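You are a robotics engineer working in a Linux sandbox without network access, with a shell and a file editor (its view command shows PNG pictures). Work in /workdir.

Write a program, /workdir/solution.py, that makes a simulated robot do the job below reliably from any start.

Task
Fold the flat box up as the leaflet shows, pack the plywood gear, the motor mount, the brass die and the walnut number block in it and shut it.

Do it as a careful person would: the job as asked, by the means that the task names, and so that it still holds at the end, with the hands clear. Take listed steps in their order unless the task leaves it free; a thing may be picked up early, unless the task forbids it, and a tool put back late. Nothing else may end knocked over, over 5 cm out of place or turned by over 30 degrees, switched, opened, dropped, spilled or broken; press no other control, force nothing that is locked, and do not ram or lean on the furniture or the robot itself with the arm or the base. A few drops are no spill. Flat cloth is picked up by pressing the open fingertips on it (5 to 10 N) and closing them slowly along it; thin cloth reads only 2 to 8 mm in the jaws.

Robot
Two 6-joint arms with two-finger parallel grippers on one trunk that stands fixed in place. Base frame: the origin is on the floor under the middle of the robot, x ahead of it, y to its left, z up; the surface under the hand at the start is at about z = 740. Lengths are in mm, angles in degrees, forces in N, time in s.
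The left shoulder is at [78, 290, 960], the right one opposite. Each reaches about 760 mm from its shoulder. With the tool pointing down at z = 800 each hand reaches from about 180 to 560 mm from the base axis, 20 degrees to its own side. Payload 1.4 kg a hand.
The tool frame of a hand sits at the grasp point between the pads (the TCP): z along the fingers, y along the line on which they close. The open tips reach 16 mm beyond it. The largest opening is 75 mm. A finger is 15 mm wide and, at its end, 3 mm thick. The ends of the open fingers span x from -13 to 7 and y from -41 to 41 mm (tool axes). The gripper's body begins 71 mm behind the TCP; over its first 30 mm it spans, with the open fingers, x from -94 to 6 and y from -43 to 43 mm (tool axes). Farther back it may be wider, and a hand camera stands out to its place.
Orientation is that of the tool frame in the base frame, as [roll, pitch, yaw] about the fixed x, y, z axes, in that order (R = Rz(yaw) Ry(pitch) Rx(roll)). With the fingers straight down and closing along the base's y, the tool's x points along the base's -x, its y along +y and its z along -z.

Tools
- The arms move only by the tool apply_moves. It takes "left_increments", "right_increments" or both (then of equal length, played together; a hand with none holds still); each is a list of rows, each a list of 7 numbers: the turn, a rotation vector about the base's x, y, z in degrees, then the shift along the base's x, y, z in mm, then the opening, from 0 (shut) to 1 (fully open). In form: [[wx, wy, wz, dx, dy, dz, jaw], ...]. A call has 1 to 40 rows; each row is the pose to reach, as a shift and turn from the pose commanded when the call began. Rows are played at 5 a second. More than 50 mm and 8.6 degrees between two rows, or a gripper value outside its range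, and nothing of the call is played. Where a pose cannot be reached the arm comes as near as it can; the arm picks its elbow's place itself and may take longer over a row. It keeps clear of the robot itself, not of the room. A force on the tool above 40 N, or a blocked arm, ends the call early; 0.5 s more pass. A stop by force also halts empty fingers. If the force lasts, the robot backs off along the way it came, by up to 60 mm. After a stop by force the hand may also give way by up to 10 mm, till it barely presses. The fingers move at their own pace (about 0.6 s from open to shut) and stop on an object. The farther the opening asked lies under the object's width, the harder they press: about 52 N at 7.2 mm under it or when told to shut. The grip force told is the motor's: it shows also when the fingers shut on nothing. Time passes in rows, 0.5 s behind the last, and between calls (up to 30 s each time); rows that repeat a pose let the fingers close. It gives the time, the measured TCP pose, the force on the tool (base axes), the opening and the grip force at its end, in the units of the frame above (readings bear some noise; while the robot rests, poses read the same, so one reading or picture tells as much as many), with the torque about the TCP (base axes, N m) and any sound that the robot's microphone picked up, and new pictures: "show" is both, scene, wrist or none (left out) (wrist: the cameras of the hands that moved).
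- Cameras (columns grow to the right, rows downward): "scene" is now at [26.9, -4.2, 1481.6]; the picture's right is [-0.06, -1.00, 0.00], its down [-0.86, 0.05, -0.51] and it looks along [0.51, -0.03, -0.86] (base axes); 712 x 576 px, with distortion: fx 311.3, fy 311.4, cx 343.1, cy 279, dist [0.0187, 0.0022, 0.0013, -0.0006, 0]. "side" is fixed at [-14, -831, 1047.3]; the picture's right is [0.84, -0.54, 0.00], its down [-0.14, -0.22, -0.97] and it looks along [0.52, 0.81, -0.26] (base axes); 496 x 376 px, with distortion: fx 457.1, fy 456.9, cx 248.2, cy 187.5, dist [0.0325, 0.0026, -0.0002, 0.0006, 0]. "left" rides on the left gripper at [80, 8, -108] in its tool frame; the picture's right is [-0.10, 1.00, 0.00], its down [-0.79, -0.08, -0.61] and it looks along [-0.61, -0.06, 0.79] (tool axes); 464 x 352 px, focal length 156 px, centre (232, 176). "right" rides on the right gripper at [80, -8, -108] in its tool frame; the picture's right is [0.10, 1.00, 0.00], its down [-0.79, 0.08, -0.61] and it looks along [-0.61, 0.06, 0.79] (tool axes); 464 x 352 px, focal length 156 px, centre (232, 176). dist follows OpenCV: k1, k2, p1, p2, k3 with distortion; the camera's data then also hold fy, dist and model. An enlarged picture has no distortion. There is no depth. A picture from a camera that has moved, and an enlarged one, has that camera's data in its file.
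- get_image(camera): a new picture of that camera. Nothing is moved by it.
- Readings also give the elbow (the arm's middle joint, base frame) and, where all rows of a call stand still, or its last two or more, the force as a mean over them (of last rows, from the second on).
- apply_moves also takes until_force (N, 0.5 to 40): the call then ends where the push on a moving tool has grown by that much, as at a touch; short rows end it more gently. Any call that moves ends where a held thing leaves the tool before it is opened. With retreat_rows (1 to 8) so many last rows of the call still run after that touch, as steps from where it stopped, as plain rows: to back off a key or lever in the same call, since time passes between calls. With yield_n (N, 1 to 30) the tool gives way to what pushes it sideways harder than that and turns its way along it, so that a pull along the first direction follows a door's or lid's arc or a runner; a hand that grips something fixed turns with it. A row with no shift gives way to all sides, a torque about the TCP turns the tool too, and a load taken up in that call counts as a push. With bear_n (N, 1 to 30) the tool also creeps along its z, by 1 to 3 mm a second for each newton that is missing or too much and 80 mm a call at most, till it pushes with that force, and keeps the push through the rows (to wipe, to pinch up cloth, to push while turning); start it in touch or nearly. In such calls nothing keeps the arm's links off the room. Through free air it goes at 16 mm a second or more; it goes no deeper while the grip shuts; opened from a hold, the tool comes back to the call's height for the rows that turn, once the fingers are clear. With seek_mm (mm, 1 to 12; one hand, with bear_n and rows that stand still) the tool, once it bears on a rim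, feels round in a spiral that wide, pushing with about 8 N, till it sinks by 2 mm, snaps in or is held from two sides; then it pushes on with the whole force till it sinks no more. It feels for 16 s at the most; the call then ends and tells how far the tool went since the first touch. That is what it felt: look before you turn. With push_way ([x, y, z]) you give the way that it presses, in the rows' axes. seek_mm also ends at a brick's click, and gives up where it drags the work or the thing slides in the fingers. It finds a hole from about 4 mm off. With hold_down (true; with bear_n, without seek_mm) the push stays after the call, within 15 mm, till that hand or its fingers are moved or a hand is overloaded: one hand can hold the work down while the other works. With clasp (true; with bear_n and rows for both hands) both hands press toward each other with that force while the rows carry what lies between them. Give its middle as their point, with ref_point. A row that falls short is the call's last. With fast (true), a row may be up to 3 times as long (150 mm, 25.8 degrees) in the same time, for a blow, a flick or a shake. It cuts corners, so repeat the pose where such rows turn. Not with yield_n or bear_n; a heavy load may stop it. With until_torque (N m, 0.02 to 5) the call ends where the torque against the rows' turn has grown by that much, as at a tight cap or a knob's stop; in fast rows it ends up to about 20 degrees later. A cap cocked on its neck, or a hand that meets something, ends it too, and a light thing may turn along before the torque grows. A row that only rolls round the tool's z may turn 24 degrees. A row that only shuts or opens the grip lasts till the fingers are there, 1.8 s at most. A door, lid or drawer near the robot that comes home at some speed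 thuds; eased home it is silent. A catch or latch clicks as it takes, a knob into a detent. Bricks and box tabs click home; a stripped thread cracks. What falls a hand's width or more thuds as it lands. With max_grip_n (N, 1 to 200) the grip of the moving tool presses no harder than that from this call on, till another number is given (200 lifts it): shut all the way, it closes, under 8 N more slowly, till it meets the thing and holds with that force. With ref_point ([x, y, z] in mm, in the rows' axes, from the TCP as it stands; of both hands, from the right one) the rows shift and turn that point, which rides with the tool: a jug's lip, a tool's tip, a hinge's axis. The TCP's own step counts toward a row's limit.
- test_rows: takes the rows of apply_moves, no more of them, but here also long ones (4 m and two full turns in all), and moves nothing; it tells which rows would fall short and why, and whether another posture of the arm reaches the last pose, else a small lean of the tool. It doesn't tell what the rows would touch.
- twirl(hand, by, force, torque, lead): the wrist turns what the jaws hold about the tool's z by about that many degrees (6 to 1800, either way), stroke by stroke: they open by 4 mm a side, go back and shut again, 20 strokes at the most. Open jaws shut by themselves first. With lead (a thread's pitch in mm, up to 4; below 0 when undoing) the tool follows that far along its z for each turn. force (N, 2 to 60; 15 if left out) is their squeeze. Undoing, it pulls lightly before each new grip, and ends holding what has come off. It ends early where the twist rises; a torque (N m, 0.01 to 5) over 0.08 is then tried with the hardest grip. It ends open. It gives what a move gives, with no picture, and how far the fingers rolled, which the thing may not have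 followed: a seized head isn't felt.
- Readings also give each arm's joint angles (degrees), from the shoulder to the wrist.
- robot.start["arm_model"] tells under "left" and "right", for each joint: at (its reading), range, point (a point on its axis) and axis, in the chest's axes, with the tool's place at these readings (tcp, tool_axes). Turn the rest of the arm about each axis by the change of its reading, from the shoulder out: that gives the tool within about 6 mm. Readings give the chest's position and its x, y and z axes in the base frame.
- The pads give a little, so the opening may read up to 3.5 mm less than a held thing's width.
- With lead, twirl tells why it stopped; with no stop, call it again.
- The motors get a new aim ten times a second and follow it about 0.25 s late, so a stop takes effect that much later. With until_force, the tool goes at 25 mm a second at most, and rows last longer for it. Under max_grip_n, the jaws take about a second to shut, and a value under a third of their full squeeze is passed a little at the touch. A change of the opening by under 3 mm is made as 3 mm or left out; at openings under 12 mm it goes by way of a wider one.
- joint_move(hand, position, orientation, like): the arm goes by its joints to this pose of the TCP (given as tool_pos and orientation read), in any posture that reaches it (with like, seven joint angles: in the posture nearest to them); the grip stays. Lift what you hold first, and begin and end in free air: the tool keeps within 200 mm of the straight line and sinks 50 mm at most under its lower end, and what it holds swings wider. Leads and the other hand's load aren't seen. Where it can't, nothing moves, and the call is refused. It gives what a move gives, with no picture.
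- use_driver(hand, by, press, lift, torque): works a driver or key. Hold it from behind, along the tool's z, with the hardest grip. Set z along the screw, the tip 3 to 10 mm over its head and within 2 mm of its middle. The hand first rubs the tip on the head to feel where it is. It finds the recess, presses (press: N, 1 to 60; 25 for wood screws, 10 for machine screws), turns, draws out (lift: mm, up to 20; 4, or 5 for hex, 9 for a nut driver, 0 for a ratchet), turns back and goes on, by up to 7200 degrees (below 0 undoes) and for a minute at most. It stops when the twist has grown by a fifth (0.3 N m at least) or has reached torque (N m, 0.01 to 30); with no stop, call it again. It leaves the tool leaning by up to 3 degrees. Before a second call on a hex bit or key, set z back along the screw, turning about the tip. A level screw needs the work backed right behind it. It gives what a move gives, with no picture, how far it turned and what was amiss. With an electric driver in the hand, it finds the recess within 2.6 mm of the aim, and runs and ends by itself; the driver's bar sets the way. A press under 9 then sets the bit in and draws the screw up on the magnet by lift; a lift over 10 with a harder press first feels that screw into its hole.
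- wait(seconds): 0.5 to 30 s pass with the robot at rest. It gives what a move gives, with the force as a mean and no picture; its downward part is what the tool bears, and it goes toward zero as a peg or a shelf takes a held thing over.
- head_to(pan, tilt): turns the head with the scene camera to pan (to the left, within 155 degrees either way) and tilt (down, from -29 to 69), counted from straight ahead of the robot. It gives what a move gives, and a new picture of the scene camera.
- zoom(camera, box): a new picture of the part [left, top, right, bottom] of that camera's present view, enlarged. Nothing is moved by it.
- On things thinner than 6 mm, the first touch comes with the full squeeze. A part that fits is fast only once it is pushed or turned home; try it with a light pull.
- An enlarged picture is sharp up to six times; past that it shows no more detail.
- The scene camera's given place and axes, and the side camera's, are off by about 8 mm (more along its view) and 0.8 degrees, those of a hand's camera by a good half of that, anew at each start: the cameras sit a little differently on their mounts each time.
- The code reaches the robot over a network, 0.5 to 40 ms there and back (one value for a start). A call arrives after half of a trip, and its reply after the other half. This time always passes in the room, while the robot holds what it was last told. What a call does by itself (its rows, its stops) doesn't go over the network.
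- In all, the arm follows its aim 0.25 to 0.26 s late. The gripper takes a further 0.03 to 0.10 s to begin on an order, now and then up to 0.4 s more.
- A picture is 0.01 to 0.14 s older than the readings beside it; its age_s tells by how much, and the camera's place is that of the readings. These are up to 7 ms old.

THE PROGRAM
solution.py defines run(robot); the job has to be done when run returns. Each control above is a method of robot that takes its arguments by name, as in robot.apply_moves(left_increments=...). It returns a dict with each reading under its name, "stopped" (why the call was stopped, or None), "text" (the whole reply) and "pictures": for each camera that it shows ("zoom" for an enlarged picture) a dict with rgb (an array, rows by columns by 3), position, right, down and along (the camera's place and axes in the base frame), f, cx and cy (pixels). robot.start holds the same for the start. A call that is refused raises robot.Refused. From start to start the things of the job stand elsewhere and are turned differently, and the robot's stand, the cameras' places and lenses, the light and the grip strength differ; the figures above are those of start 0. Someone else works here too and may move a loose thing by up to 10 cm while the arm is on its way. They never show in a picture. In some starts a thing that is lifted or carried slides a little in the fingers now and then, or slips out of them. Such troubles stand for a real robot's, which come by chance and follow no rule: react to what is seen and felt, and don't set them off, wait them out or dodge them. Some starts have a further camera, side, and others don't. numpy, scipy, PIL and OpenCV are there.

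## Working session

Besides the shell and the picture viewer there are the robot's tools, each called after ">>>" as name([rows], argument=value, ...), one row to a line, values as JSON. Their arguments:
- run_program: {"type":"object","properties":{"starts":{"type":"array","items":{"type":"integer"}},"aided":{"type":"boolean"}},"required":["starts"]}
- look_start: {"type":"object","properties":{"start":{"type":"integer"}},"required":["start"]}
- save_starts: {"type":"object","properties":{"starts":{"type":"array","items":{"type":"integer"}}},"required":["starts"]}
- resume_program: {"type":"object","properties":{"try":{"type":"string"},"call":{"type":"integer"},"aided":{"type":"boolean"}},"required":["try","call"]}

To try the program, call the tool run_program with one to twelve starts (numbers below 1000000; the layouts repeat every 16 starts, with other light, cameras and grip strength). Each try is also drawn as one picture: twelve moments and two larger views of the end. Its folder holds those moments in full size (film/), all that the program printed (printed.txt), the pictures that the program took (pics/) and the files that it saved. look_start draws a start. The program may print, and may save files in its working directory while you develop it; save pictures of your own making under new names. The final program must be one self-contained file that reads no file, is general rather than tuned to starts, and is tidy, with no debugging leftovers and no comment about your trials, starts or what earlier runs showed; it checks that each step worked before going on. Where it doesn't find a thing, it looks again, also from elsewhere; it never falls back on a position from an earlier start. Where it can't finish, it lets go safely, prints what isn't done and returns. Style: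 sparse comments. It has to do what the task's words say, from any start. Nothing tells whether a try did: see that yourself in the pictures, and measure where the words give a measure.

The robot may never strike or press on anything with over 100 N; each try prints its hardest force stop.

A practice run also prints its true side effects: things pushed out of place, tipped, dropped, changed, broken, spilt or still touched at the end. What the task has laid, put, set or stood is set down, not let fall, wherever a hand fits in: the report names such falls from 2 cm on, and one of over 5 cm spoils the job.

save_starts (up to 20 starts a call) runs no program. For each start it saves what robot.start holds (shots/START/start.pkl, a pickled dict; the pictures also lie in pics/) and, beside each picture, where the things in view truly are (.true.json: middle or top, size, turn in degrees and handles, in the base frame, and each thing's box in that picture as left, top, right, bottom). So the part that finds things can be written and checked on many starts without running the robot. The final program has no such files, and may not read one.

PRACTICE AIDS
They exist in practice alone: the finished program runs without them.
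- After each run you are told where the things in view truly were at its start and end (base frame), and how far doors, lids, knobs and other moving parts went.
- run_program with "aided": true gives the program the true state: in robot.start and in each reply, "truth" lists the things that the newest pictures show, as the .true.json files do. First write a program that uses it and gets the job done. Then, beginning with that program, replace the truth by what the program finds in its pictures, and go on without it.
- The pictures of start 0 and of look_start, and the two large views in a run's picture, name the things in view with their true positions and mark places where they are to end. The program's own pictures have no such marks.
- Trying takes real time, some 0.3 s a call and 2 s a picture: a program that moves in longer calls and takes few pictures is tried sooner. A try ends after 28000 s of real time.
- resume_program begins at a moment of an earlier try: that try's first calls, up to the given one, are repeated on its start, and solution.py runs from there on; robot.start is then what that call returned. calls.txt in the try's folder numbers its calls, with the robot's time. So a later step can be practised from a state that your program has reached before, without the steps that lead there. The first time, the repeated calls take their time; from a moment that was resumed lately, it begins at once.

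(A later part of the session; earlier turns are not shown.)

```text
truly, at the start (base frame, mm): flat box middle [292.0, -309.0, 741.0], turned 115.0 degrees; plywood gear middle [701.0, -64.0, 749.0], turned 42.0 degrees; flat box inside top [290.0, -310.0, 743.0], turned 115.0 degrees; motor mount middle [635.0, -3.0, 748.0], turned 148.0 degrees; brass die middle [562.0, -194.0, 748.0], turned 100.0 degrees; walnut number block middle [604.0, -102.0, 749.0], turned -57.0 degrees; flat box front wall middle [389.0, -264.0, 741.0], turned to -0.0 degrees (shut 90.0, open 0.0); flat box wall top middle [415.0, -252.0, 741.0], turned to -0.0 degrees (shut 90.0, open 0.0); flat box left front ear middle [436.0, -366.0, 741.0], turned to -0.0 degrees (shut 90.0, open 0.0); flat box inner wall middle [441.0, -241.0, 741.0], turned to -0.0 degrees (shut 90.0, open 0.0); flat box left side middle [338.0, -411.0, 741.0], turned to 0.0 degrees (shut 90.0, open 0.0); flat box right front ear middle [342.0, -163.0, 741.0], turned to -0.0 degrees (shut 90.0, open 0.0); flat box right side middle [245.0, -207.0, 741.0], turned to 0.0 degrees (shut 90.0, open 0.0); flat box back wall middle [194.0, -354.0, 741.0], turned to -0.0 degrees (shut 90.0, open 0.0); flat box left back ear middle [241.0, -456.0, 741.0], turned to 0.0 degrees (shut 90.0, open 0.0); box leaflet middle [593.0, -465.0, 873.0], turned -144.0 degrees
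truly, at the end (base frame, mm): flat box middle [388.0, -81.0, 741.0], turned 171.0 degrees; plywood gear middle [353.0, -118.0, 752.0], turned -103.0 degrees; flat box inside top [388.0, -83.0, 743.0], turned 171.0 degrees; motor mount middle [426.0, -59.0, 751.0], turned -98.0 degrees; brass die middle [417.0, -116.0, 751.0], turned -83.0 degrees; walnut number block middle [369.0, -60.0, 752.0], turned -100.0 degrees; flat box back wall middle [376.0, -163.0, 767.0], turned to 87.4 degrees (shut 90.0, open 0.0); flat box left back ear middle [434.0, -168.0, 767.0], turned to 89.4 degrees (shut 90.0, open 0.0); flat box right back ear middle [319.0, -150.0, 767.0], turned to 89.4 degrees (shut 90.0, open 0.0); box leaflet middle [593.0, -465.0, 873.0], turned -144.0 degrees; flat box lid middle [387.0, -88.0, 794.0], turned to 91.2 degrees (shut 90.0, open 0.0); flat box left lid wing middle [468.0, -97.0, 775.0], turned to 91.1 degrees (shut 90.0, open 0.0); flat box left side middle [474.0, -94.0, 767.0], turned to 89.5 degrees (shut 90.0, open 0.0); flat box right lid wing middle [308.0, -73.0, 775.0], turned to 94.3 degrees (shut 90.0, open 0.0); flat box right side middle [302.0, -68.0, 767.0], turned to 89.7 degrees (shut 90.0, open 0.0); flat box wall top middle [400.0, -4.0, 793.0], turned to 78.2 degrees (shut 90.0, open 0.0)
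truly, parts that move: flat box front wall turns from 90 (shut) to 0 (open) degrees: -0 at the start, -0.2 to 97.6 on the way, 89.6 at the end; flat box wall top turns from 90 (shut) to 0 (open) degrees: -0 at the start, -0.1 to 79.7 on the way, 78.2 at the end; flat box left front ear turns from 90 (shut) to 0 (open) degrees: -0 at the start, -8.8 to 150.9 on the way, 89.6 at the end; flat box inner wall turns from 90 (shut) to 0 (open) degrees: -0 at the start, -0.3 to 123.8 on the way, 100.9 at the end; flat box left side turns from 90 (shut) to 0 (open) degrees: 0 at the start, 0 to 140.4 on the way, 89.5 at the end; flat box right front ear turns from 90 (shut) to 0 (open) degrees: -0 at the start, -1.7 to 147.8 on the way, 89.6 at the end; flat box right side turns from 90 (shut) to 0 (open) degrees: 0 at the start, 0 to 135.1 on the way, 89.7 at the end; flat box back wall turns from 90 (shut) to 0 (open) degrees: -0 at the start, -0.3 to 90.5 on the way, 87.4 at the end
finished

start 91: the program ran to its end; ended at 1126 s after 564 calls; force stops 1, the hardest at 40 N; side effects: none; picture: runs/086_start91/film.png
truly, at the start (base frame, mm): flat box middle [455.0, -164.0, 741.0], turned 149.0 degrees; plywood gear middle [494.0, 286.0, 749.0], turned -112.0 degrees; flat box inside top [454.0, -166.0, 743.0], turned 149.0 degrees; motor mount middle [550.0, 135.0, 748.0], turned -143.0 degrees; brass die middle [316.0, 102.0, 748.0], turned 78.0 degrees; walnut number block middle [585.0, 235.0, 749.0], turned -119.0 degrees; flat box right side middle [359.0, -106.0, 741.0], turned to 0.0 degrees (shut 90.0, open 0.0); flat box right back ear middle [303.0, -197.0, 741.0], turned to 0.0 degrees (shut 90.0, open 0.0); flat box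 right front ear middle [415.0, -14.0, 741.0], turned to -0.0 degrees (shut 90.0, open 0.0); flat box back wall middle [399.0, -256.0, 741.0], turned to -0.0 degrees (shut 90.0, open 0.0); flat box right lid wing middle [257.0, -292.0, 741.0], turned to 0.0 degrees (shut 90.0, open 0.0); carriage middle [355.0, 285.0, 754.0], turned -79.0 degrees; flat box front wall middle [511.0, -73.0, 741.0], turned to -0.0 degrees (shut 90.0, open 0.0); flat box lid middle [346.0, -343.0, 741.0], turned to 0.0 degrees (shut 90.0, open 0.0); flat box wall top middle [526.0, -48.0, 741.0], turned to -0.0 degrees (shut 90.0, open 0.0); flat box inner wall middle [541.0, -24.0, 741.0], turned to -0.0 degrees (shut 90.0, open 0.0)
truly, at the end (base frame, mm): flat box middle [373.0, -92.0, 741.0], turned 175.0 degrees; plywood gear middle [411.0, -74.0, 752.0], turned 117.0 degrees; flat box inside top [373.0, -93.0, 743.0], turned 175.0 degrees; motor mount middle [327.0, -129.0, 751.0], turned 177.0 degrees; brass die middle [338.0, -67.0, 751.0], turned -9.0 degrees; walnut number block middle [395.0, -142.0, 752.0], turned 174.0 degrees; carriage middle [355.0, 285.0, 754.0], turned -79.0 degrees; flat box back wall middle [366.0, -174.0, 767.0], turned to 87.4 degrees (shut 90.0, open 0.0); flat box left back ear middle [424.0, -174.0, 767.0], turned to 89.4 degrees (shut 90.0, open 0.0); flat box right back ear middle [309.0, -165.0, 767.0], turned to 89.4 degrees (shut 90.0, open 0.0); flat box lid middle [372.0, -99.0, 794.0], turned to 91.2 degrees (shut 90.0, open 0.0); flat box left lid wing middle [453.0, -102.0, 775.0], turned to 92.5 degrees (shut 90.0, open 0.0); flat box right lid wing middle [292.0, -89.0, 775.0], turned to 92.7 degrees (shut 90.0, open 0.0); flat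 box left side middle [459.0, -99.0, 767.0], turned to 89.5 degrees (shut 90.0, open 0.0); flat box right side middle [286.0, -85.0, 767.0], turned to 89.5 degrees (shut 90.0, open 0.0); flat box wall top middle [379.0, -13.0, 793.0], turned to 78.8 degrees (shut 90.0, open 0.0)
truly, parts that move: flat box right side turns from 90 (shut) to 0 (open) degrees: 0 at the start, 0 to 135.5 on the way, 89.5 at the end; flat box right back ear turns from 90 (shut) to 0 (open) degrees: 0 at the start, -2.3 to 156.3 on the way, 89.4 at the end; flat box right front ear turns from 90 (shut) to 0 (open) degrees: -0 at the start, -2.3 to 152 on the way, 89.6 at the end; flat box back wall turns from 90 (shut) to 0 (open) degrees: -0 at the start, -0.8 to 90.5 on the way, 87.4 at the end; flat box right lid wing turns from 90 (shut) to 0 (open) degrees: 0 at the start, 0 to 155.7 on the way, 92.7 at the end; flat box front wall turns from 90 (shut) to 0 (open) degrees: -0 at the start, -0.3 to 93.1 on the way, 89.6 at the end; flat box lid turns from 90 (shut) to 0 (open) degrees: 0 at the start, -0.8 to 92 on the way, 91.2 at the end; flat box wall top turns from 90 (shut) to 0 (open) degrees: -0 at the start, -0.1 to 80.5 on the way, 78.8 at the end
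finished

start 83: the program ran to its end; ended at 1189 s after 578 calls; force stops 0; side effects: none; picture: runs/086_start83/film.png
truly, at the start (base frame, mm): flat box middle [339.0, -207.0, 741.0], turned 147.0 degrees; plywood gear middle [324.0, 53.0, 749.0], turned 179.0 degrees; flat box inside top [338.0, -208.0, 743.0], turned 147.0 degrees; motor mount middle [415.0, 25.0, 748.0], turned -49.0 degrees; brass die middle [557.0, -60.0, 748.0], turned -3.0 degrees; walnut number block middle [527.0, 32.0, 749.0], turned 70.0 degrees; carriage middle [488.0, 127.0, 754.0], turned -124.0 degrees; flat box right front ear middle [305.0, -55.0, 741.0], turned to -0.0 degrees (shut 90.0, open 0.0); flat box back wall middle [280.0, -296.0, 741.0], turned to -0.0 degrees (shut 90.0, open 0.0); flat box right side middle [245.0, -145.0, 741.0], turned to 0.0 degrees (shut 90.0, open 0.0); flat box left side middle [433.0, -268.0, 741.0], turned to 0.0 degrees (shut 90.0, open 0.0); flat box front wall middle [398.0, -117.0, 741.0], turned to -0.0 degrees (shut 90.0, open 0.0); flat box right back ear middle [187.0, -234.0, 741.0], turned to 0.0 degrees (shut 90.0, open 0.0); flat box left back ear middle [374.0, -357.0, 741.0], turned to 0.0 degrees (shut 90.0, open 0.0); flat box inner wall middle [430.0, -69.0, 741.0], turned to -0.0 degrees (shut 90.0, open 0.0); flat box wall top middle [414.0, -93.0, 741.0], turned to -0.0 degrees (shut 90.0, open 0.0)
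truly, at the end (base frame, mm): flat box middle [397.0, -43.0, 741.0], turned 171.0 degrees; plywood gear middle [430.0, -83.0, 752.0], turned 27.0 degrees; flat box inside top [397.0, -45.0, 743.0], turned 171.0 degrees; motor mount middle [265.0, -647.0, 748.0], turned 56.0 degrees; brass die middle [557.0, -60.0, 748.0], turned -3.0 degrees; walnut number block middle [556.0, 66.0, 749.0], turned 59.0 degrees; flat box lid flap middle [360.0, -267.0, 896.0], turned to 70.3 degrees (shut 90.0, open 0.0); flat box left lid wing middle [450.0, -221.0, 843.0], turned to 91.4 degrees (shut 90.0, open 0.0); flat box lid middle [368.0, -218.0, 826.0], turned to 0.2 degrees (shut 90.0, open 0.0); flat box right lid wing middle [289.0, -194.0, 843.0], turned to 90.4 degrees (shut 90.0, open 0.0); box leaflet middle [525.0, -443.0, 873.0], turned -128.0 degrees; flat box back wall middle [380.0, -143.0, 758.0], turned to 41.2 degrees (shut 90.0, open 0.0); flat box left back ear middle [442.0, -132.0, 768.0], turned to 85.5 degrees (shut 90.0, open 0.0); flat box right back ear middle [327.0, -111.0, 767.0], turned to 90.0 degrees (shut 90.0, open 0.0); flat box left side middle [483.0, -57.0, 767.0], turned to 88.7 degrees (shut 90.0, open 0.0); flat box right side middle [312.0, -29.0, 767.0], turned to 90.4 degrees (shut 90.0, open 0.0)
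truly, parts that move: flat box right front ear turns from 90 (shut) to 0 (open) degrees: -0 at the start, -8.3 to 147 on the way, 89.6 at the end; flat box back wall turns from 90 (shut) to 0 (open) degrees: -0 at the start, -0.5 to 57.1 on the way, 41.2 at the end; flat box right side turns from 90 (shut) to 0 (open) degrees: 0 at the start, 0 to 140.1 on the way, 90.4 at the end; flat box left side turns from 90 (shut) to 0 (open) degrees: 0 at the start, 0 to 141.1 on the way, 88.7 at the end; flat box front wall turns from 90 (shut) to 0 (open) degrees: -0 at the start, -0.1 to 92.5 on the way, 89.5 at the end; flat box right back ear turns from 90 (shut) to 0 (open) degrees: 0 at the start, -8.5 to 155 on the way, 90 at the end; flat box left back ear turns from 90 (shut) to 0 (open) degrees: 0 at the start, -10.5 to 152 on the way, 85.5 at the end; flat box inner wall turns from 90 (shut) to 0 (open) degrees: -0 at the start, -0 to 120.8 on the way, 99.6 at the end
trouble the plywood gear is not to be seen

start 85: the program ran to its end; ended at 1060 s after 511 calls; force stops 0; side effects: none; picture: runs/086_start85/film.png
truly, at the start (base frame, mm): flat box middle [392.0, -136.0, 741.0], turned 124.0 degrees; plywood gear middle [508.0, 93.0, 749.0], turned 35.0 degrees; flat box inside top [390.0, -137.0, 743.0], turned 124.0 degrees; motor mount middle [684.0, 187.0, 748.0], turned 57.0 degrees; brass die middle [739.0, 56.0, 748.0], turned -24.0 degrees; walnut number block middle [600.0, 122.0, 749.0], turned 131.0 degrees; flat box back wall middle [302.0, -195.0, 741.0], turned to -0.0 degrees (shut 90.0, open 0.0); flat box left back ear middle [365.0, -288.0, 741.0], turned to 0.0 degrees (shut 90.0, open 0.0); flat box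 left side middle [454.0, -229.0, 741.0], turned to 0.0 degrees (shut 90.0, open 0.0); flat box right back ear middle [241.0, -102.0, 741.0], turned to 0.0 degrees (shut 90.0, open 0.0); flat box right side middle [329.0, -43.0, 741.0], turned to 0.0 degrees (shut 90.0, open 0.0); flat box lid middle [218.0, -252.0, 741.0], turned to 0.0 degrees (shut 90.0, open 0.0); flat box front wall middle [481.0, -76.0, 741.0], turned to -0.0 degrees (shut 90.0, open 0.0); flat box left lid wing middle [271.0, -338.0, 741.0], turned to 0.0 degrees (shut 90.0, open 0.0); flat box left front ear middle [543.0, -170.0, 741.0], turned to -0.0 degrees (shut 90.0, open 0.0); flat box wall top middle [505.0, -60.0, 741.0], turned to -0.0 degrees (shut 90.0, open 0.0)
truly, at the end (base frame, mm): flat box middle [372.0, -14.0, 741.0], turned 170.0 degrees; plywood gear middle [401.0, -56.0, 752.0], turned -99.0 degrees; flat box inside top [372.0, -16.0, 743.0], turned 170.0 degrees; motor mount middle [404.0, 1.0, 751.0], turned -11.0 degrees; brass die middle [335.0, -52.0, 751.0], turned -53.0 degrees; walnut number block middle [340.0, 10.0, 752.0], turned 80.0 degrees; box leaflet middle [546.0, -364.0, 873.0], turned -144.0 degrees; flat box left back ear middle [416.0, -101.0, 767.0], turned to 89.4 degrees (shut 90.0, open 0.0); flat box back wall middle [358.0, -95.0, 767.0], turned to 87.4 degrees (shut 90.0, open 0.0); carriage middle [559.0, 198.0, 754.0], turned -124.0 degrees; flat box wall top middle [385.0, 63.0, 793.0], turned to 80.2 degrees (shut 90.0, open 0.0); flat box right back ear middle [301.0, -81.0, 767.0], turned to 89.4 degrees (shut 90.0, open 0.0); flat box right front ear middle [329.0, 73.0, 767.0], turned to 89.6 degrees (shut 90.0, open 0.0); flat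 box front wall middle [386.0, 67.0, 767.0], turned to 89.5 degrees (shut 90.0, open 0.0); flat box lid flap middle [384.0, 55.0, 775.0], turned to 88.2 degrees (shut 90.0, open 0.0); flat box inner wall middle [385.0, 60.0, 769.0], turned to 98.9 degrees (shut 90.0, open 0.0)
truly, parts that move: flat box back wall turns from 90 (shut) to 0 (open) degrees: -0 at the start, -0.9 to 90.5 on the way, 87.4 at the end; flat box left back ear turns from 90 (shut) to 0 (open) degrees: 0 at the start, -9.2 to 144.8 on the way, 89.4 at the end; flat box left side turns from 90 (shut) to 0 (open) degrees: 0 at the start, 0 to 140.5 on the way, 89.6 at the end; flat box right back ear turns from 90 (shut) to 0 (open) degrees: 0 at the start, -10.7 to 154.9 on the way, 89.4 at the end; flat box right side turns from 90 (shut) to 0 (open) degrees: 0 at the start, 0 to 141.2 on the way, 88.8 at the end; flat box lid turns from 90 (shut) to 0 (open) degrees: 0 at the start, -1 to 92 on the way, 91.4 at the end; flat box front wall turns from 90 (shut) to 0 (open) degrees: -0 at the start, -0.3 to 90.5 on the way, 89.5 at the end; flat box left lid wing turns from 90 (shut) to 0 (open) degrees: 0 at the start, 0 to 157.1 on the way, 93.7 at the end
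finished

start 89: the program ran to its end; ended at 1331 s after 646 calls; force stops 1, the hardest at 40 N; side effects: none; picture: runs/086_start89/film.png
truly, at the start (base frame, mm): flat box middle [325.0, -293.0, 741.0], turned 150.0 degrees; plywood gear middle [581.0, -71.0, 749.0], turned -157.0 degrees; flat box inside top [324.0, -294.0, 743.0], turned 150.0 degrees; motor mount middle [381.0, 7.0, 748.0], turned 97.0 degrees; brass die middle [502.0, -111.0, 748.0], turned -49.0 degrees; walnut number block middle [472.0, -34.0, 749.0], turned 153.0 degrees; flat box right side middle [227.0, -237.0, 741.0], turned to 0.0 degrees (shut 90.0, open 0.0); flat box front wall middle [378.0, -199.0, 741.0], turned to -0.0 degrees (shut 90.0, open 0.0); flat box right front ear middle [281.0, -144.0, 741.0], turned to -0.0 degrees (shut 90.0, open 0.0); flat box wall top middle [392.0, -174.0, 741.0], turned to -0.0 degrees (shut 90.0, open 0.0); flat box back wall middle [272.0, -386.0, 741.0], turned to -0.0 degrees (shut 90.0, open 0.0); flat box inner wall middle [406.0, -149.0, 741.0], turned to -0.0 degrees (shut 90.0, open 0.0); flat box right back ear middle [175.0, -330.0, 741.0], turned to 0.0 degrees (shut 90.0, open 0.0); flat box left side middle [422.0, -348.0, 741.0], turned to 0.0 degrees (shut 90.0, open 0.0); flat box left front ear middle [475.0, -254.0, 741.0], turned to -0.0 degrees (shut 90.0, open 0.0); flat box left back ear middle [370.0, -441.0, 741.0], turned to 0.0 degrees (shut 90.0, open 0.0)
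truly, at the end (base frame, mm): flat box middle [392.0, -92.0, 741.0], turned 173.0 degrees; plywood gear middle [358.0, -123.0, 752.0], turned -141.0 degrees; flat box inside top [391.0, -94.0, 743.0], turned 173.0 degrees; motor mount middle [422.0, -70.0, 751.0], turned -6.0 degrees; brass die middle [420.0, -130.0, 751.0], turned -62.0 degrees; walnut number block middle [356.0, -69.0, 752.0], turned 174.0 degrees; flat box back wall middle [382.0, -174.0, 767.0], turned to 87.5 degrees (shut 90.0, open 0.0); flat box left back ear middle [440.0, -177.0, 767.0], turned to 89.4 degrees (shut 90.0, open 0.0); flat box right back ear middle [325.0, -163.0, 767.0], turned to 89.5 degrees (shut 90.0, open 0.0); box leaflet middle [529.0, -495.0, 873.0], turned -122.0 degrees; flat box lid middle [391.0, -99.0, 793.0], turned to 91.8 degrees (shut 90.0, open 0.0); flat box left lid wing middle [472.0, -105.0, 774.0], turned to 91.6 degrees (shut 90.0, open 0.0); flat box right lid wing middle [310.0, -86.0, 774.0], turned to 91.1 degrees (shut 90.0, open 0.0); flat box left side middle [478.0, -102.0, 767.0], turned to 89.5 degrees (shut 90.0, open 0.0); flat box right side middle [306.0, -82.0, 767.0], turned to 90.1 degrees (shut 90.0, open 0.0); flat box wall top middle [401.0, -14.0, 793.0], turned to 78.8 degrees (shut 90.0, open 0.0)
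truly, parts that move: flat box right side turns from 90 (shut) to 0 (open) degrees: 0 at the start, 0 to 140.2 on the way, 90.1 at the end; flat box front wall turns from 90 (shut) to 0 (open) degrees: -0 at the start, -1.9 to 92.2 on the way, 89.6 at the end; flat box right front ear turns from 90 (shut) to 0 (open) degrees: -0 at the start, -8.3 to 154 on the way, 89.6 at the end; flat box wall top turns from 90 (shut) to 0 (open) degrees: -0 at the start, -3.9 to 79.7 on the way, 78.8 at the end; flat box back wall turns from 90 (shut) to 0 (open) degrees: -0 at the start, -0.3 to 90.5 on the way, 87.5 at the end; flat box inner wall turns from 90 (shut) to 0 (open) degrees: -0 at the start, -0 to 123.3 on the way, 100.3 at the end; flat box right back ear turns from 90 (shut) to 0 (open) degrees: 0 at the start, -8.5 to 156.1 on the way, 89.5 at the end; flat box left side turns from 90 (shut) to 0 (open) degrees: 0 at the start, 0 to 141.4 on the way, 89.5 at the end
finished

start 92: the program ran to its end; ended at 1201 s after 569 calls; force stops 1, the hardest at 40 N; side effects: none; picture: runs/086_start92/film.png
truly, at the start (base frame, mm): flat box middle [261.0, -146.0, 741.0], turned 138.0 degrees; plywood gear middle [512.0, -19.0, 749.0], turned 159.0 degrees; flat box inside top [260.0, -147.0, 743.0], turned 138.0 degrees; motor mount middle [647.0, 228.0, 748.0], turned -50.0 degrees; brass die middle [655.0, 27.0, 748.0], turned 125.0 degrees; walnut number block middle [381.0, 106.0, 749.0], turned 80.0 degrees; flat box front wall middle [332.0, -65.0, 741.0], turned to -0.0 degrees (shut 90.0, open 0.0); flat box left side middle [345.0, -220.0, 741.0], turned to 0.0 degrees (shut 90.0, open 0.0); flat box wall top middle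 [352.0, -44.0, 741.0], turned to -0.0 degrees (shut 90.0, open 0.0); flat box left front ear middle [416.0, -139.0, 741.0], turned to -0.0 degrees (shut 90.0, open 0.0); flat box inner wall middle [370.0, -22.0, 741.0], turned to -0.0 degrees (shut 90.0, open 0.0); flat box back wall middle [190.0, -226.0, 741.0], turned to -0.0 degrees (shut 90.0, open 0.0); flat box right side middle [177.0, -71.0, 741.0], turned to 0.0 degrees (shut 90.0, open 0.0); flat box left back ear middle [274.0, -300.0, 741.0], turned to 0.0 degrees (shut 90.0, open 0.0); flat box right front ear middle [249.0, 9.0, 741.0], turned to -0.0 degrees (shut 90.0, open 0.0); carriage middle [523.0, 163.0, 754.0], turned -124.0 degrees
truly, at the end (base frame, mm): flat box middle [400.0, -29.0, 741.0], turned 165.0 degrees; plywood gear middle [443.0, -17.0, 752.0], turned 112.0 degrees; flat box inside top [399.0, -31.0, 743.0], turned 165.0 degrees; motor mount middle [357.0, -51.0, 751.0], turned 164.0 degrees; brass die middle [420.0, -75.0, 751.0], turned 77.0 degrees; walnut number block middle [373.0, 4.0, 752.0], turned -15.0 degrees; box leaflet middle [446.0, -495.0, 873.0], turned -132.0 degrees; flat box left back ear middle [436.0, -120.0, 767.0], turned to 89.4 degrees (shut 90.0, open 0.0); flat box back wall middle [379.0, -109.0, 767.0], turned to 87.4 degrees (shut 90.0, open 0.0); carriage middle [523.0, 163.0, 754.0], turned -124.0 degrees; flat box right back ear middle [323.0, -90.0, 767.0], turned to 89.7 degrees (shut 90.0, open 0.0); flat box wall top middle [420.0, 46.0, 793.0], turned to 78.5 degrees (shut 90.0, open 0.0); flat box right front ear middle [364.0, 61.0, 767.0], turned to 89.6 degrees (shut 90.0, open 0.0); flat box lid middle [398.0, -36.0, 795.0], turned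 to 90.9 degrees (shut 90.0, open 0.0); flat box front wall middle [420.0, 50.0, 767.0], turned to 89.6 degrees (shut 90.0, open 0.0); flat box left lid wing middle [476.0, -53.0, 775.0], turned to 96.9 degrees (shut 90.0, open 0.0)
truly, parts that move: flat box front wall turns from 90 (shut) to 0 (open) degrees: -0 at the start, -0.3 to 92.4 on the way, 89.6 at the end; flat box left side turns from 90 (shut) to 0 (open) degrees: 0 at the start, 0 to 141.1 on the way, 89.5 at the end; flat box wall top turns from 90 (shut) to 0 (open) degrees: -0 at the start, -0 to 79.7 on the way, 78.5 at the end; flat box left front ear turns from 90 (shut) to 0 (open) degrees: -0 at the start, -10.3 to 148.8 on the way, 89.6 at the end; flat box inner wall turns from 90 (shut) to 0 (open) degrees: -0 at the start, -0 to 124.1 on the way, 100.5 at the end; flat box back wall turns from 90 (shut) to 0 (open) degrees: -0 at the start, -0.3 to 90.5 on the way, 87.4 at the end; flat box right side turns from 90 (shut) to 0 (open) degrees: 0 at the start, 0 to 138.6 on the way, 89.6 at the end; flat box left back ear turns from 90 (shut) to 0 (open) degrees: 0 at the start, -10.5 to 151.9 on the way, 89.4 at the end
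finished
```

```bash
cd /workdir/dev; python3 lg.py 086_start83 | cut -c1-200 | awk 'NR<=32 || /pack|transfer|spot|MISHAP|TROUBLE|rake/' | tail -90
```

```text
 locT
46 t96 surveyed 336 -205 57 e-3 2 0.0 | leaflet 444 -382 gear 319 53 mount 410 26 die 552 -59 block 521 32 8018 481 130
47 t96 s46 prise side+ R 12 12 m52 g0 s+ 19/20
55 t117 s54 prise side+ R 13 13 m60 g1 s+ 38/37
65 t133 s64 bend side+ R 2 2 m70 g0 s+ 83/83
73 t157 s72 prise side- R 15 15 m79 g0 s- 23/23
82 t171 s81 prise side- R 15 15 m89 g0 s- 40/40
92 t186 s91 bend side- R 14 14 m98 g0 s- 83/84
100 t208 relocate prise top  places 45s [(83, 8), (82, 8), (81, 8), (80, 8)]
101 t208 transfer gear R 13 12 False @105 R gear [319. 56.] e-5,3,0 @113 R gear [255. -13.] e-3,0,0
114 t264 transfer mount R 10 9 False @116 R mount [410. 27.] e-5,2,1 MISHAP stop r 7 (R hand): the held thing L the tool ['transfer'] m119 g0 @122 scene mount no @127 scene mount [404. 17.] e-5,1,0
127 t291 transfer mount R 9 9 False @129 R mount [405. 17.] e-4,1,0 @138 R mount [ 265. -645.] e0,2,-0
139 t322 transfer block L 7 9 False @141 L block [519. 37.] e-8,5,-2 @149 L block [551. 72.] e-5,6,-1
150 t343 s100 carry [ 360. -140.] 68.0 R 16  m155 g0 s+ 79/78
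158 t359 s157 prise top R 4 -4 >> 163 stop r 14 (R hand): the arm was blocked (hand on something outside) MISHAP stop r 14 (R hand): the arm was blocked (hand on something outside) ['prise'] m165 g0 t
168 t378 s167 bend side+ R 17 9 m174 g0 inner 4/12! s+ 83/83
177 t405 s176 prise top R 4 -4 >> 181 stop r 15 (R hand): the arm was blocked (hand on something outside) MISHAP stop r 15 (R hand): the arm was blocked (hand on something outside) ['prise'] m183 g1 f
189 t426 s188 sweep back_ear- R 12 25 m200 g0 top 10/0! inner 14/22! s- 77/77 be- 86/86
203 t464 s202 sweep front_ear+ L 15 31 m212 g1 top 10/0! inner 14/22! s+ 79/78 fe+ 84/85
217 t499 s216 sweep front_ear- L 5 20 m226 g0 top 10/0! inner 14/22! s- 75/74 fe- 87/85
229 t533 no way for [ sweep back_ear+ ]
229 t533 relocate sweep back_ear+  places 20s [(74, 6), (69, 6), (39, 4), (34, 3)]
230 t533 s229 carry [ 360. -120.] 74.0 R 16  m236 g0 top 10/0! inner 14/22!
239 t570 s238 sweep back_ear+ R 4 7 m249 g3 top 10/0! inner 14/22! s+ 75/75 be+ 95/90!
258 t613 s257 straighten side+ R 16 16 m262 g0 top 10/0! inner 14/22! s+ 84/83
265 t630 s264 straighten side- R 16 16 m268 g0 top 10/0! inner 14/22! s- 84/84
271 t638 s270 roll front L 4 17 >> 345 heard: click, click m349 g0 front 90/90 top 78/80 inner 101/99 s+ 90/89 fe+ 90/90 s- 90/89 fe- 90/90
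352 t725 s351 prise flap R 9 9 m357 g0 flap 27/28
360 t739 s359 prise flap R 11 11 m365 g0 flap 54/53 be+ 95/90!
368 t752 s367 bend flap R 13 13 m373 g0 flap 84/84 be+ 95/90!
376 t773 s375 prise wing- R 13 13 m381 g1 flap 86/84 be+ 96/90!
387 t793 s386 prise wing- R 13 13 m392 g1 be+ 96/90! w- 17/18
428 t874 transfer gear R 13 11 False @430 R gear [252. -13.] e-6,0,0 @438 R gear [ 253. -476.] e-1,1,0
524 t1103 pack
525 t1103 transfer gear R 13 16 True @527 R gear [ 252. -476.] e-2,1,0 >> 533 heard: thud MISHAP stop r 20 (R hand): the held thing L the tool ['transfer', 'go'] m533 g0 be+ 96/90! @536 scene gear no 
TROUBLE the gear is not to be seen [ persist call pack pack pack_one handle handle seek ]
```

```bash
cd /workdir/dev; python3 lg.py 086_start90 | cut -c1-220 | grep -v "^    m[0-9]" | head -90; cat /workdir/runs/086_start90/printed.txt | head
```

```text
 locT
47 t105 surveyed 308 -172 48 e-15 1 -0.3 | s+ 2/0 leaflet 396 -415 mount -210 -563 gear 537 9 die 560 -118 8018 -69 -683 9018 511 161 block 655 72
48 t105 s47 prise side+ R 9 9 m54 g0 s+ 20/18
57 t132 s56 prise side+ R 4 4 m62 g0 s+ 31/32
65 t144 s64 prise side- R 15 15 m71 g0 s+ 33/32 s- 21/23
74 t159 s73 prise side- R 15 15 m80 g0 s- 40/40
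83 t173 s82 bend side- R 14 14 m88 g0 s- 82/82
91 t194 no way for [ bend side+ ]
91 t194 relocate bend side+  places 34s [(186, 18), (98, 9), (97, 9), (97, 9)]
92 t194 rake mount R 19 @94 R mount [-217. -574.] e-884,-511,-18 @96 R mount [-198. -549.] e-865,-486,-16
97 t238 rake mount R 20 @99 R mount [-227. -579.] e-894,-516,-16 MISHAP the mount has been moved ['rake', 'close_in'] >> 100 stop r 3 (R hand): the arm was blocked m102 g0
105 t248 rake mount R 18 @108 R mount no @109 scene mount [-198. -545.] e-865,-482,-16 MISHAP the mount has been moved ['rake', 'close_in'] m111 g0
114 t257 rake mount R 20 @116 R mount [-196. -546.] e-863,-483,-16 @118 R mount [-188. -532.] e-855,-469,-16
119 t269 rake mount R 21 @121 R mount [-187. -531.] e-854,-468,-16 @123 R mount [-157. -523.] e-824,-460,-18
124 t280 transfer gear R 7 8 False @126 R gear [541. 9.] e-13,-2,0 @134 R gear [ 562. -211.] e-15,-1,0
135 t304 rake block L 19 @138 L block [655. 69.] e-20,-6,-1 @140 L block [598. 92.] e-18,-3,-1
141 t318 s91 carry [400. -80.] 68.0 R 15  m146 g0
149 t330 s148 bend side+ R 15 7 m155 g0 s+ 73/72
158 t355 s157 bend side+ R 13 5 m163 g0 s+ 80/80 fe+ -2/-1
166 t376 no way for [ prise top ]
166 t376 relocate prise top  places 59s [(179, 18), (178, 18), (89, 9), (31, 4)]
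168 t376 s167 prise top L 2 -6 >> 173 stop r 10 (L hand): the arm was blocked (hand on something outside) MISHAP stop r 10 (L hand): the arm was blocked (hand on something outside) ['prise'] m175 g0 inner 2/0
178 t423 s177 prise top L 2 -6 >> 183 stop r 10 (L hand): the arm was blocked (hand on something outside) MISHAP stop r 10 (L hand): the arm was blocked (hand on something outside) ['prise'] m185 g0 top 2/0 inner 3/3
188 t436 s187 prise top L 2 -6 m194 g0 top 5/1! inner 7/12!
197 t449 s196 prise top L 1 -7 >> 201 stop r 8 (L hand): the arm was blocked (hand on something outside) MISHAP stop r 8 (L hand): the arm was blocked (hand on something outside) ['prise'] m203 g0 top 7/1! inner 10/14!
206 t461 s205 sweep back_ear+ R 15 28 m217 g3 top 7/1! s+ 74/74 be+ 92/89
226 t499 s225 sweep back_ear- R 10 26 m235 g0 top 7/1! s- 78/77 be- 84/83
238 t530 s237 sweep back_ear- R 17 32 m247 g1 top 7/1! s- 70/69 be- 93/92
252 t561 s251 prise top L 0 -8 >> 256 stop r 8 (L hand): the arm was blocked (hand on something outside) MISHAP stop r 8 (L hand): the arm was blocked (hand on something outside) ['prise'] m258 g0 front -2/-0 top 8/1!
261 t574 s260 straighten side- R 14 14 m265 g0 top 8/1! s- 82/82
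268 t584 s267 sweep front_ear+ L 15 31 m278 g1 top 7/1! fe+ 84/84
283 t618 s282 sweep front_ear- L -6 8 m293 g0 top 7/1! s- 77/76 fe- 84/83
296 t652 s295 straighten side+ R 16 16 m300 g0 top 7/1! s+ 81/81
303 t665 s302 straighten side+ R 16 16 m306 g0 top 7/1!
309 t672 s308 straighten side- R 13 13 m312 g0 top 7/1! s- 83/82
315 t680 s314 roll front L 1 9 >> 393 heard: click, click m397 g0 front 90/90 top 78/81 inner 101/98 s+ 90/89 fe+ 90/90 s- 90/89 fe- 88/90
400 t771 s399 prise flap R 15 15 m406 g0 flap 26/28
409 t786 s408 prise flap R 15 15 m414 g0 flap 52/51
417 t798 s416 bend flap R 8 8 m422 g0 flap 83/83
425 t819 s424 prise wing+ R -1 -1 m430 g0 w+ 9/7
433 t833 s432 prise wing- R 15 15 m438 g0 w- 24/27
441 t846 s440 prise wing- R 15 15 m446 g0 w- 52/50
449 t860 s448 bend wing- R 12 12 m454 g0 w- 85/85
457 t880 s456 overbend wing- R 15 15 m462 g0 w- 94/94
465 t901 s464 prise wing+ R -0 -0 m470 g0 w+ 23/25
473 t914 s472 prise wing+ R -0 -0 m478 g0 w+ 41/41
481 t927 s480 bend wing+ R 8 0 m486 g0 w+ 72/72
489 t947 s488 overbend wing+ R 15 15 m494 g0 w+ 86/87
497 t968 s496 overbend wing+ R 12 12 m502 g0 w+ 92/93
505 t989 s504 lift back R -2 13 m515 g0 back 14/14 lid -1/12! flap 75/74 w- 96/94
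518 t1016 s517 lift back R -1 15 m527 g0 back 19/20 lid 1/10! flap 69/68
530 t1041 s529 sweep back R 1 8 m539 g0 back 40/20! w+ 94/93
541 t1076 pack
542 t1076 transfer gear R 8 13 True @544 R gear [ 560. -214.] e-17,-4,0 @554 R gear no
555 t1108 transfer die R 8 13 True @557 R die [ 564. -121.] e-16,-5,0 @566 R die [432. -83.] e-13,-3,0
567 t1131 transfer block L -1 4 True @569 L block [599. 92.] e-17,-3,-1 @579 L block no
580 t1157 transfer mount R -3 1 False @582 R mount [-157. -523.] e-824,-460,-18 >> 583 the R forearm leant on something, up to 23 N >> 584 the R forearm leant on something, up to 23 N MISHAP the mount is not in the jaws 
589 t1172 transfer mount R -13 -4 True @592 R mount [664. -63.] e-3,0,0 >> 593 stop r 10 (R hand): 40 N MISHAP stop r 10 (R hand): 40 N ['transfer'] m595 g0 be+ 91/85!
598 t1190 rake mount R 19 @601 R mount no @602 scene mount [667. -65.] e-14,-5,0 @604 R mount [ 616. -106.] e-17,-7,0
605 t1204 transfer mount R -5 -4 True @607 R mount [ 616. -106.] e-17,-7,0 @616 R mount [ 410. -138.] e-16,-2,-1
618 t1224 s617 shut lid R 13 26 m645 g0 back 87/90 lid 92/91 flap 70/88! be+ 91/85! w+ 78/93!
647 t1275 finished
end 1288.9 { back : 87 s- : 90 be- : 89 fe+ : 90 s+ : 90 front : 90 be+ : 89 lid : 91 fe- : 90 w- : 94 top : 80 flap : 88 w+ : 93 inner : 99} 
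finished
```

```bash
cd /workdir/dev; cat vision.py; grep -n "spot" /workdir/runs/086_start83/log.txt | tail -45 | cut -c1-120 | tr '\n' ';'
```

```text
CARD_TINT, TABLE_TINT = 0.47, -0.31


def log_tint(rgb):
    return np.log((rgb[..., 0] + 3) / (rgb[..., 2] + 3))


def log_green(rgb):
    return np.log((rgb[..., 1] + 3) ** 2 / (rgb[..., 0] + 3) / (rgb[..., 2] + 3)) / 2


def between(values, low, high, soft):
    return np.clip(np.minimum(values - low, high - values) / soft + 0.5, 0, 1)


def colour_gains(name, picture):
    """Undoes a camera's colour cast, by the robot's grey and the peaks of card and table."""
    rgb = cv2.blur(picture['rgb'].astype(np.float32), (5, 5))
    if name == 'scene':
        view = View(picture)
        px = view.project(plan_grid((50, 0), (90, 400), 15, TRUNK[1][2]).reshape(-1, 3))
        grey = rgb[tuple(px[view.inside(px)].astype(int).T[::-1])]
    else:
        grey = rgb[-32:-2:2, 200:270:2].reshape(-1, 3)
    lit = rgb[rgb.mean(2) > 45][::7]
    tint = log_tint(lit)
    tries = np.median(log_tint(grey)) - 0.02 + np.linspace(-0.13, 0.13, 27)
    near = lambda value: np.exp(-0.5 * ((tint - value) / 0.04) ** 2).sum() + 20
    red = tries[np.argmax([near(w + CARD_TINT) * near(w + TABLE_TINT) for w in tries])]
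    green = np.median(np.r_[log_green(lit[np.abs(tint - red - TABLE_TINT) < 0.05]) - 0.02, log_green(grey)])
    return np.exp(np.float32([-red / 2, -green, red / 2]))


def plan_grid(centre, half, cell, z):
    xs, ys = (c + cell * np.arange(-(h // cell), h // cell + 1) for c, h in zip(centre, np.broadcast_to(half, 2)))
    return np.stack(np.meshgrid(xs, ys, [z], indexing='ij'), -1)[:, :, 0]


class View:
    def __init__(self, picture, gains=np.float32(1)):
        self.rgb = picture['rgb'].astype(np.float32)
        axes = np.array([picture['right'], picture['down'], picture['along']], float).T
        self.told = self.T = pose(Rotation.from_matrix(axes).as_matrix(), picture['position'])
        self.f = vec(picture['f'], picture.get('fy', picture['f']))
        self.c = vec(picture['cx'], picture['cy']) - 0.5
        self.dist = picture.get('dist')
        self.size = self.rgb.shape[1::-1]
        soft = np.minimum(cv2.GaussianBlur(self.rgb, (0, 0), 0.7) * gains, 255 * np.min(gains))
        self.tint, self.light, self.warm = log_tint(soft), soft.mean(2), soft[..., 0] - soft[..., 2]
        self.hue = cv2.GaussianBlur(log_green(soft) - 0.11 * self.tint, (0, 0), 1.0)
        self.card = between(self.tint, 0.27, 2, 0.1) * between(self.hue, -0.08, 0.12, 0.02)
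        self.table = between(self.tint, -0.6, -0.16, 0.06) * between(self.hue, 0.0, 0.14, 0.02)
        self.slopes = np.dstack([slope for image in (np.log(self.light + 8), 2.5 * self.tint)
                                 for slope in np.gradient(cv2.GaussianBlur(image, (0, 0), 0.9))[::-1]])

    def pixels(self, local):
        xy = local[..., :2] / np.maximum(local[..., 2:], 1.0)
        if self.dist is not None:
            k1, k2, p1, p2 = self.dist[:4]
            x, y = xy[..., 0], xy[..., 1]
            r2 = np.minimum(x * x + y * y, 4.0)
            gain = 1 + k1 * r2 + k2 * r2 * r2
            xy = np.stack([x * gain + 2 * p1 * x * y + p2 * (r2 + 2 * x * x),
                           y * gain + p1 * (r2 + 2 * y * y) + 2 * p2 * x * y], -1)
        return xy * self.f + self.c

    def project(self, points):
        local = apply(inv(self.T), points)
        return np.where(local[..., 2:] > 15, self.pixels(local), -99)

    def inside(self, px, margin=2):
        return ((px >= margin) & (px <= np.array(self.size) - 1 - margin)).all(-1)

    def sample(self, image, px):
        rows = np.float32(px.reshape(-1, *px.shape[-2:]))
        return cv2.remap(image, rows[..., 0], rows[..., 1], cv2.INTER_LINEAR).reshape(px.shape[:-1] + image.shape[2:])

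    def fill(self, mask, corners, value, scale=1):
        local, kept = apply(inv(self.T), corners), []
        for a, b in zip(local, np.roll(local, -1, 0)):
            if a[2] > 15:
                kept.append(a)
            if (a[2] > 15) != (b[2] > 15):
                kept.append(a + (b - a) * (15 - a[2]) / (b[2] - a[2]))
        if len(kept) > 2:
            px = (self.pixels(np.array(kept)) + 0.5) * scale - 0.5
            cv2.fillPoly(mask, [np.int32(np.round(px * 16))], value, shift=4)

    def silhouette(self, poses, scale=3):
        mask = np.zeros((self.size[1] * scale, self.size[0] * scale), np.uint8)
        for name, T in poses.items():
            for z in (-CARD / 2, 0, CARD / 2):
                self.fill(mask, apply(T, outline(name, z)), 1, scale)
        return mask


def match_rims(view, poses, reach, names):
    """Pairs points on the box's outline with the nearest card-to-table edge across it."""
    mask = view.silhouette(poses)
    covered = lambda px: view.sample(mask, (px + 0.5) * 3 - 0.5) > 0
    steps = np.arange(-reach - 3, reach + 3.01, 0.5)
    found = {}
    for name in names:
        points, along = RIMS[name]
        T = inv(view.T) @ poses[name]
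        px = view.pixels(apply(T, points))
        tangent = view.pixels(apply(T, points + along)) - px
        normal = tangent[:, ::-1] * (1, -1) / (np.linalg.norm(tangent, axis=1)[:, None] + 1e-9)
        rise = ((view.pixels(apply(T, points + UP * CARD / 2)) - px) * normal).sum(1)
        gap = (np.abs(rise) + 1.0)[:, None]
        ahead, behind = covered(px + normal * gap), covered(px - normal * gap)
        sign = np.where(ahead, -1.0, 1.0)
        rim = points + UP * CARD / 2 * np.sign(rise * sign)[:, None]
        normal = normal * sign[:, None]
        px = view.pixels(apply(T, rim))
        keep = (ahead != behind) & view.inside(px, 4) & (apply(T, rim)[:, 2] > 40)
        keep &= ~covered(px + normal * 3.5) & covered(px - normal * 3)
        if not keep.any():
            continue
        rim, px, normal = rim[keep], px[keep], normal[keep]
        line = px[:, None] + normal[:, None] * steps[:, None]
        warm, tint = view.sample(view.warm, line), view.sample(view.tint, line)
        drop = warm[:, 4:-8] - warm[:, 8:-4]
        valid = (tint[:, :-12] > CARD_TINT - 0.2) & (tint[:, 12:] < TABLE_TINT + 0.22)
        valid &= view.inside(line[:, :-12], 0) & view.inside(line[:, 12:], 0)
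        score = drop * valid / (1 + (steps[6:-6] / reach) ** 2)
        best = score.argmax(1)
        rows = np.flatnonzero(score.max(1) > 4)
        if not len(rows):
            continue
        window = best[rows, None] + np.arange(1, 12)
        fall = np.maximum(warm[rows[:, None], window - 1] - warm[rows[:, None], window + 1], 0) ** 2
        shift = (fall * steps[window]).sum(1) / (fall.sum(1) + 1e-9)
        found[name] = rim[rows], normal[rows], px[rows] + normal[rows] * shift[:, None]
    return found


def rim_errors(view, T, poses, found):
    back = inv(T)
    errors = [((view.pixels(apply(back @ poses[name], rim)) - seen) * normal).sum(1)
              for name, (rim, normal, seen) in found.items()]
    return np.concatenate(errors) if errors else np.zeros(0)


def nudge(x):
    return pose(rot(x[3:6]), x[:3])


def rim_points(poses, names):
    """Points on the rims of these panels and the rims' directions there."""
    frames = np.broadcast_arrays(*[poses[name] for name in names])
    turned = [np.stack(RIMS[name], 0)[:, None] @ np.swapaxes(T.reshape(-1, 4, 4)[:, :3, :3], 1, 2) for name, T in zip(names, frames)]
    return (np.concatenate([p + T[..., None, :3, 3] for (p, _), T in zip(turned, frames)], 1),
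            np.concatenate([along for _, along in turned], 1))


def rim_evidence(view, poses, names):
    """What a picture says of each point on these panels' rims [shape, point]: above 0 for it, below 0 against it."""
    points, along = rim_points(poses, names)
    eye = view.T[:3, 3]
    distance = np.linalg.norm(points - eye, axis=-1)
    across = np.cross(points - eye, along)
    length = np.linalg.norm(across, axis=-1)
    across /= length[..., None] + 1e-9
    off = across * (3 + 1.6 * distance / view.f[0])[..., None]
    probes = np.stack([points - off, points, points + off])
    depth = np.minimum(nearest_card(poses, eye, probes), 9)
    covered, depth = depth[::2] < 9, (depth - 1) * distance
    px = view.project(probes)
    card, table = view.sample(view.card, px) > 0.5, view.sample(view.table, px) > 0.5
    shown = (depth[1] > -5) & (np.abs(depth[0] + depth[2]) > 2.5) & (length > 0.35 * distance) & view.inside(px).all(0)
    wrong = np.where(covered, table[::2], card[::2]).any(0)
    veiled = (covered & ~card[::2]).any(0) | ~card.any(0)
    tangent = view.project(points + along) - px[1]
    tangent /= np.linalg.norm(tangent, axis=-1)[..., None] + 1e-9
    slopes = view.sample(view.slopes, view.project(np.stack([points + k * across for k in (-1.4, 0, 1.4)])))
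    slopes = slopes.reshape(slopes.shape[:-1] + (2, 2))
    lengthwise = slopes[..., 0] * tangent[..., None, 0] + slopes[..., 1] * tangent[..., None, 1]
    crosswise = slopes[..., 0] * tangent[..., None, 1] - slopes[..., 1] * tangent[..., None, 0]
    edge = np.maximum(np.abs(crosswise) - 2 * np.abs(lengthwise), 0).sum(-1).mean(0)
    value = edge / (edge + 0.07) * 1.5 - 0.35 + 0.3 * (~covered & table[::2]).any(0)
    facing = np.concatenate([np.abs(seen_from(poses[name], eye[None])[..., 2]) + np.zeros((len(points), len(RIMS[name][0]))) for name in names], 1)
    value = np.minimum(value, value * np.clip(5 * facing / distance, 0.3, 1))  # a panel seen edge-on shares its edge with others
    return shown * np.where(wrong, -1, np.where(veiled, 0, value))


def find_box(view, shapes, near, headings):
    """The box's place and heading in a wide view, which of these shapes it has, and how well that fits.
    Its walls are taken to look as they would from near."""
    cell, eye = 5.0, view.T[:3, 3]
    grid = plan_grid((400, 0), (750, 950), cell, FLOOR_Z)
    px = view.project(grid)
    card = view.sample(view.card, px)
    votes = card - view.sample(view.table, px) - 0.15 * (1 - card)
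    best = (-np.inf,)
    for (index, angles), heading in product(enumerate(shapes), headings):
        shape = np.zeros((161, 161), np.uint8)
        for name, T in panel_poses(box_pose(*near, heading), angles).items():
            rays = apply(T, outline(name)) - eye
            corners = (eye + rays * (FLOOR_Z - eye[2]) / rays[:, 2:])[:, :2] - near
            cv2.fillPoly(shape, [np.int32((corners[:, ::-1] / cell + 80) * 16)], 1, shift=4)
        template = 2.0 * shape - cv2.dilate(shape, np.ones((11, 11), np.uint8))
        score = cv2.matchTemplate(np.float32(votes), np.float32(template), cv2.TM_CCORR)
        i, j = np.unravel_index(score.argmax(), score.shape)
        best = max(best, (score[i, j], shape.sum(), index, *grid[i + 80, j + 80, :2], heading))
    return vec(*best[3:]), shapes[best[2]], best[0] / best[1]
18:      spot 105 right gear [319.  56.] e-5,3,0 tilt 0;19:      spot 113 right gear [255. -13.] e-3,0,0 tilt 0;22:      spot 116 right mount [410.  27.] e-5,2,1 tilt 0;25:      spot 122 scene mount no ;26:      spot 127 scene mount [404.  17.] e-5,1,0 tilt 0;29:      spot 129 right mount [405.  17.] e-4,1,0 tilt 0;30:      spot 138 right mount [ 265. -645.] e0,2,-0 tilt 0;33:      spot 141 left block [519.  37.] e-8,5,-2 tilt 0;34:      spot 149 left block [551.  72.] e-5,6,-1 tilt 0;88:      spot 430 right gear [252. -13.] e-6,0,0 tilt 0;89:      spot 438 right gear [ 253. -476.] e-1,1,0 tilt 0;111:      spot 527 right gear [ 252. -476.] e-2,1,0 tilt 0;115:      spot 536 scene gear no ;116:      spot 541 scene gear no ;117:      spot 542 scene gear no ;118:      spot 543 scene gear no ;119:      spot 545 right gear no ;120:      spot 546 scene gear no ;121:      spot 547 scene gear no ;122:      spot 548 scene gear no ;123:      spot 551 scene gear no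 ;124:      spot 552 scene gear no ;125:      spot 553 scene gear no ;126:      spot 555 right gear no ;127:      spot 556 scene gear no ;128:      spot 557 scene gear no ;129:      spot 558 scene gear no ;130:      spot 561 scene gear no ;131:      spot 562 scene gear no ;132:      spot 563 scene gear no ;133:      spot 565 right gear no ;134:      spot 566 scene gear no ;135:      spot 567 scene gear no ;136:      spot 568 scene gear no ;137:      spot 571 scene gear no ;138:      spot 572 scene gear no ;139:      spot 573 scene gear no ;140:      spot 575 right gear no ;
```

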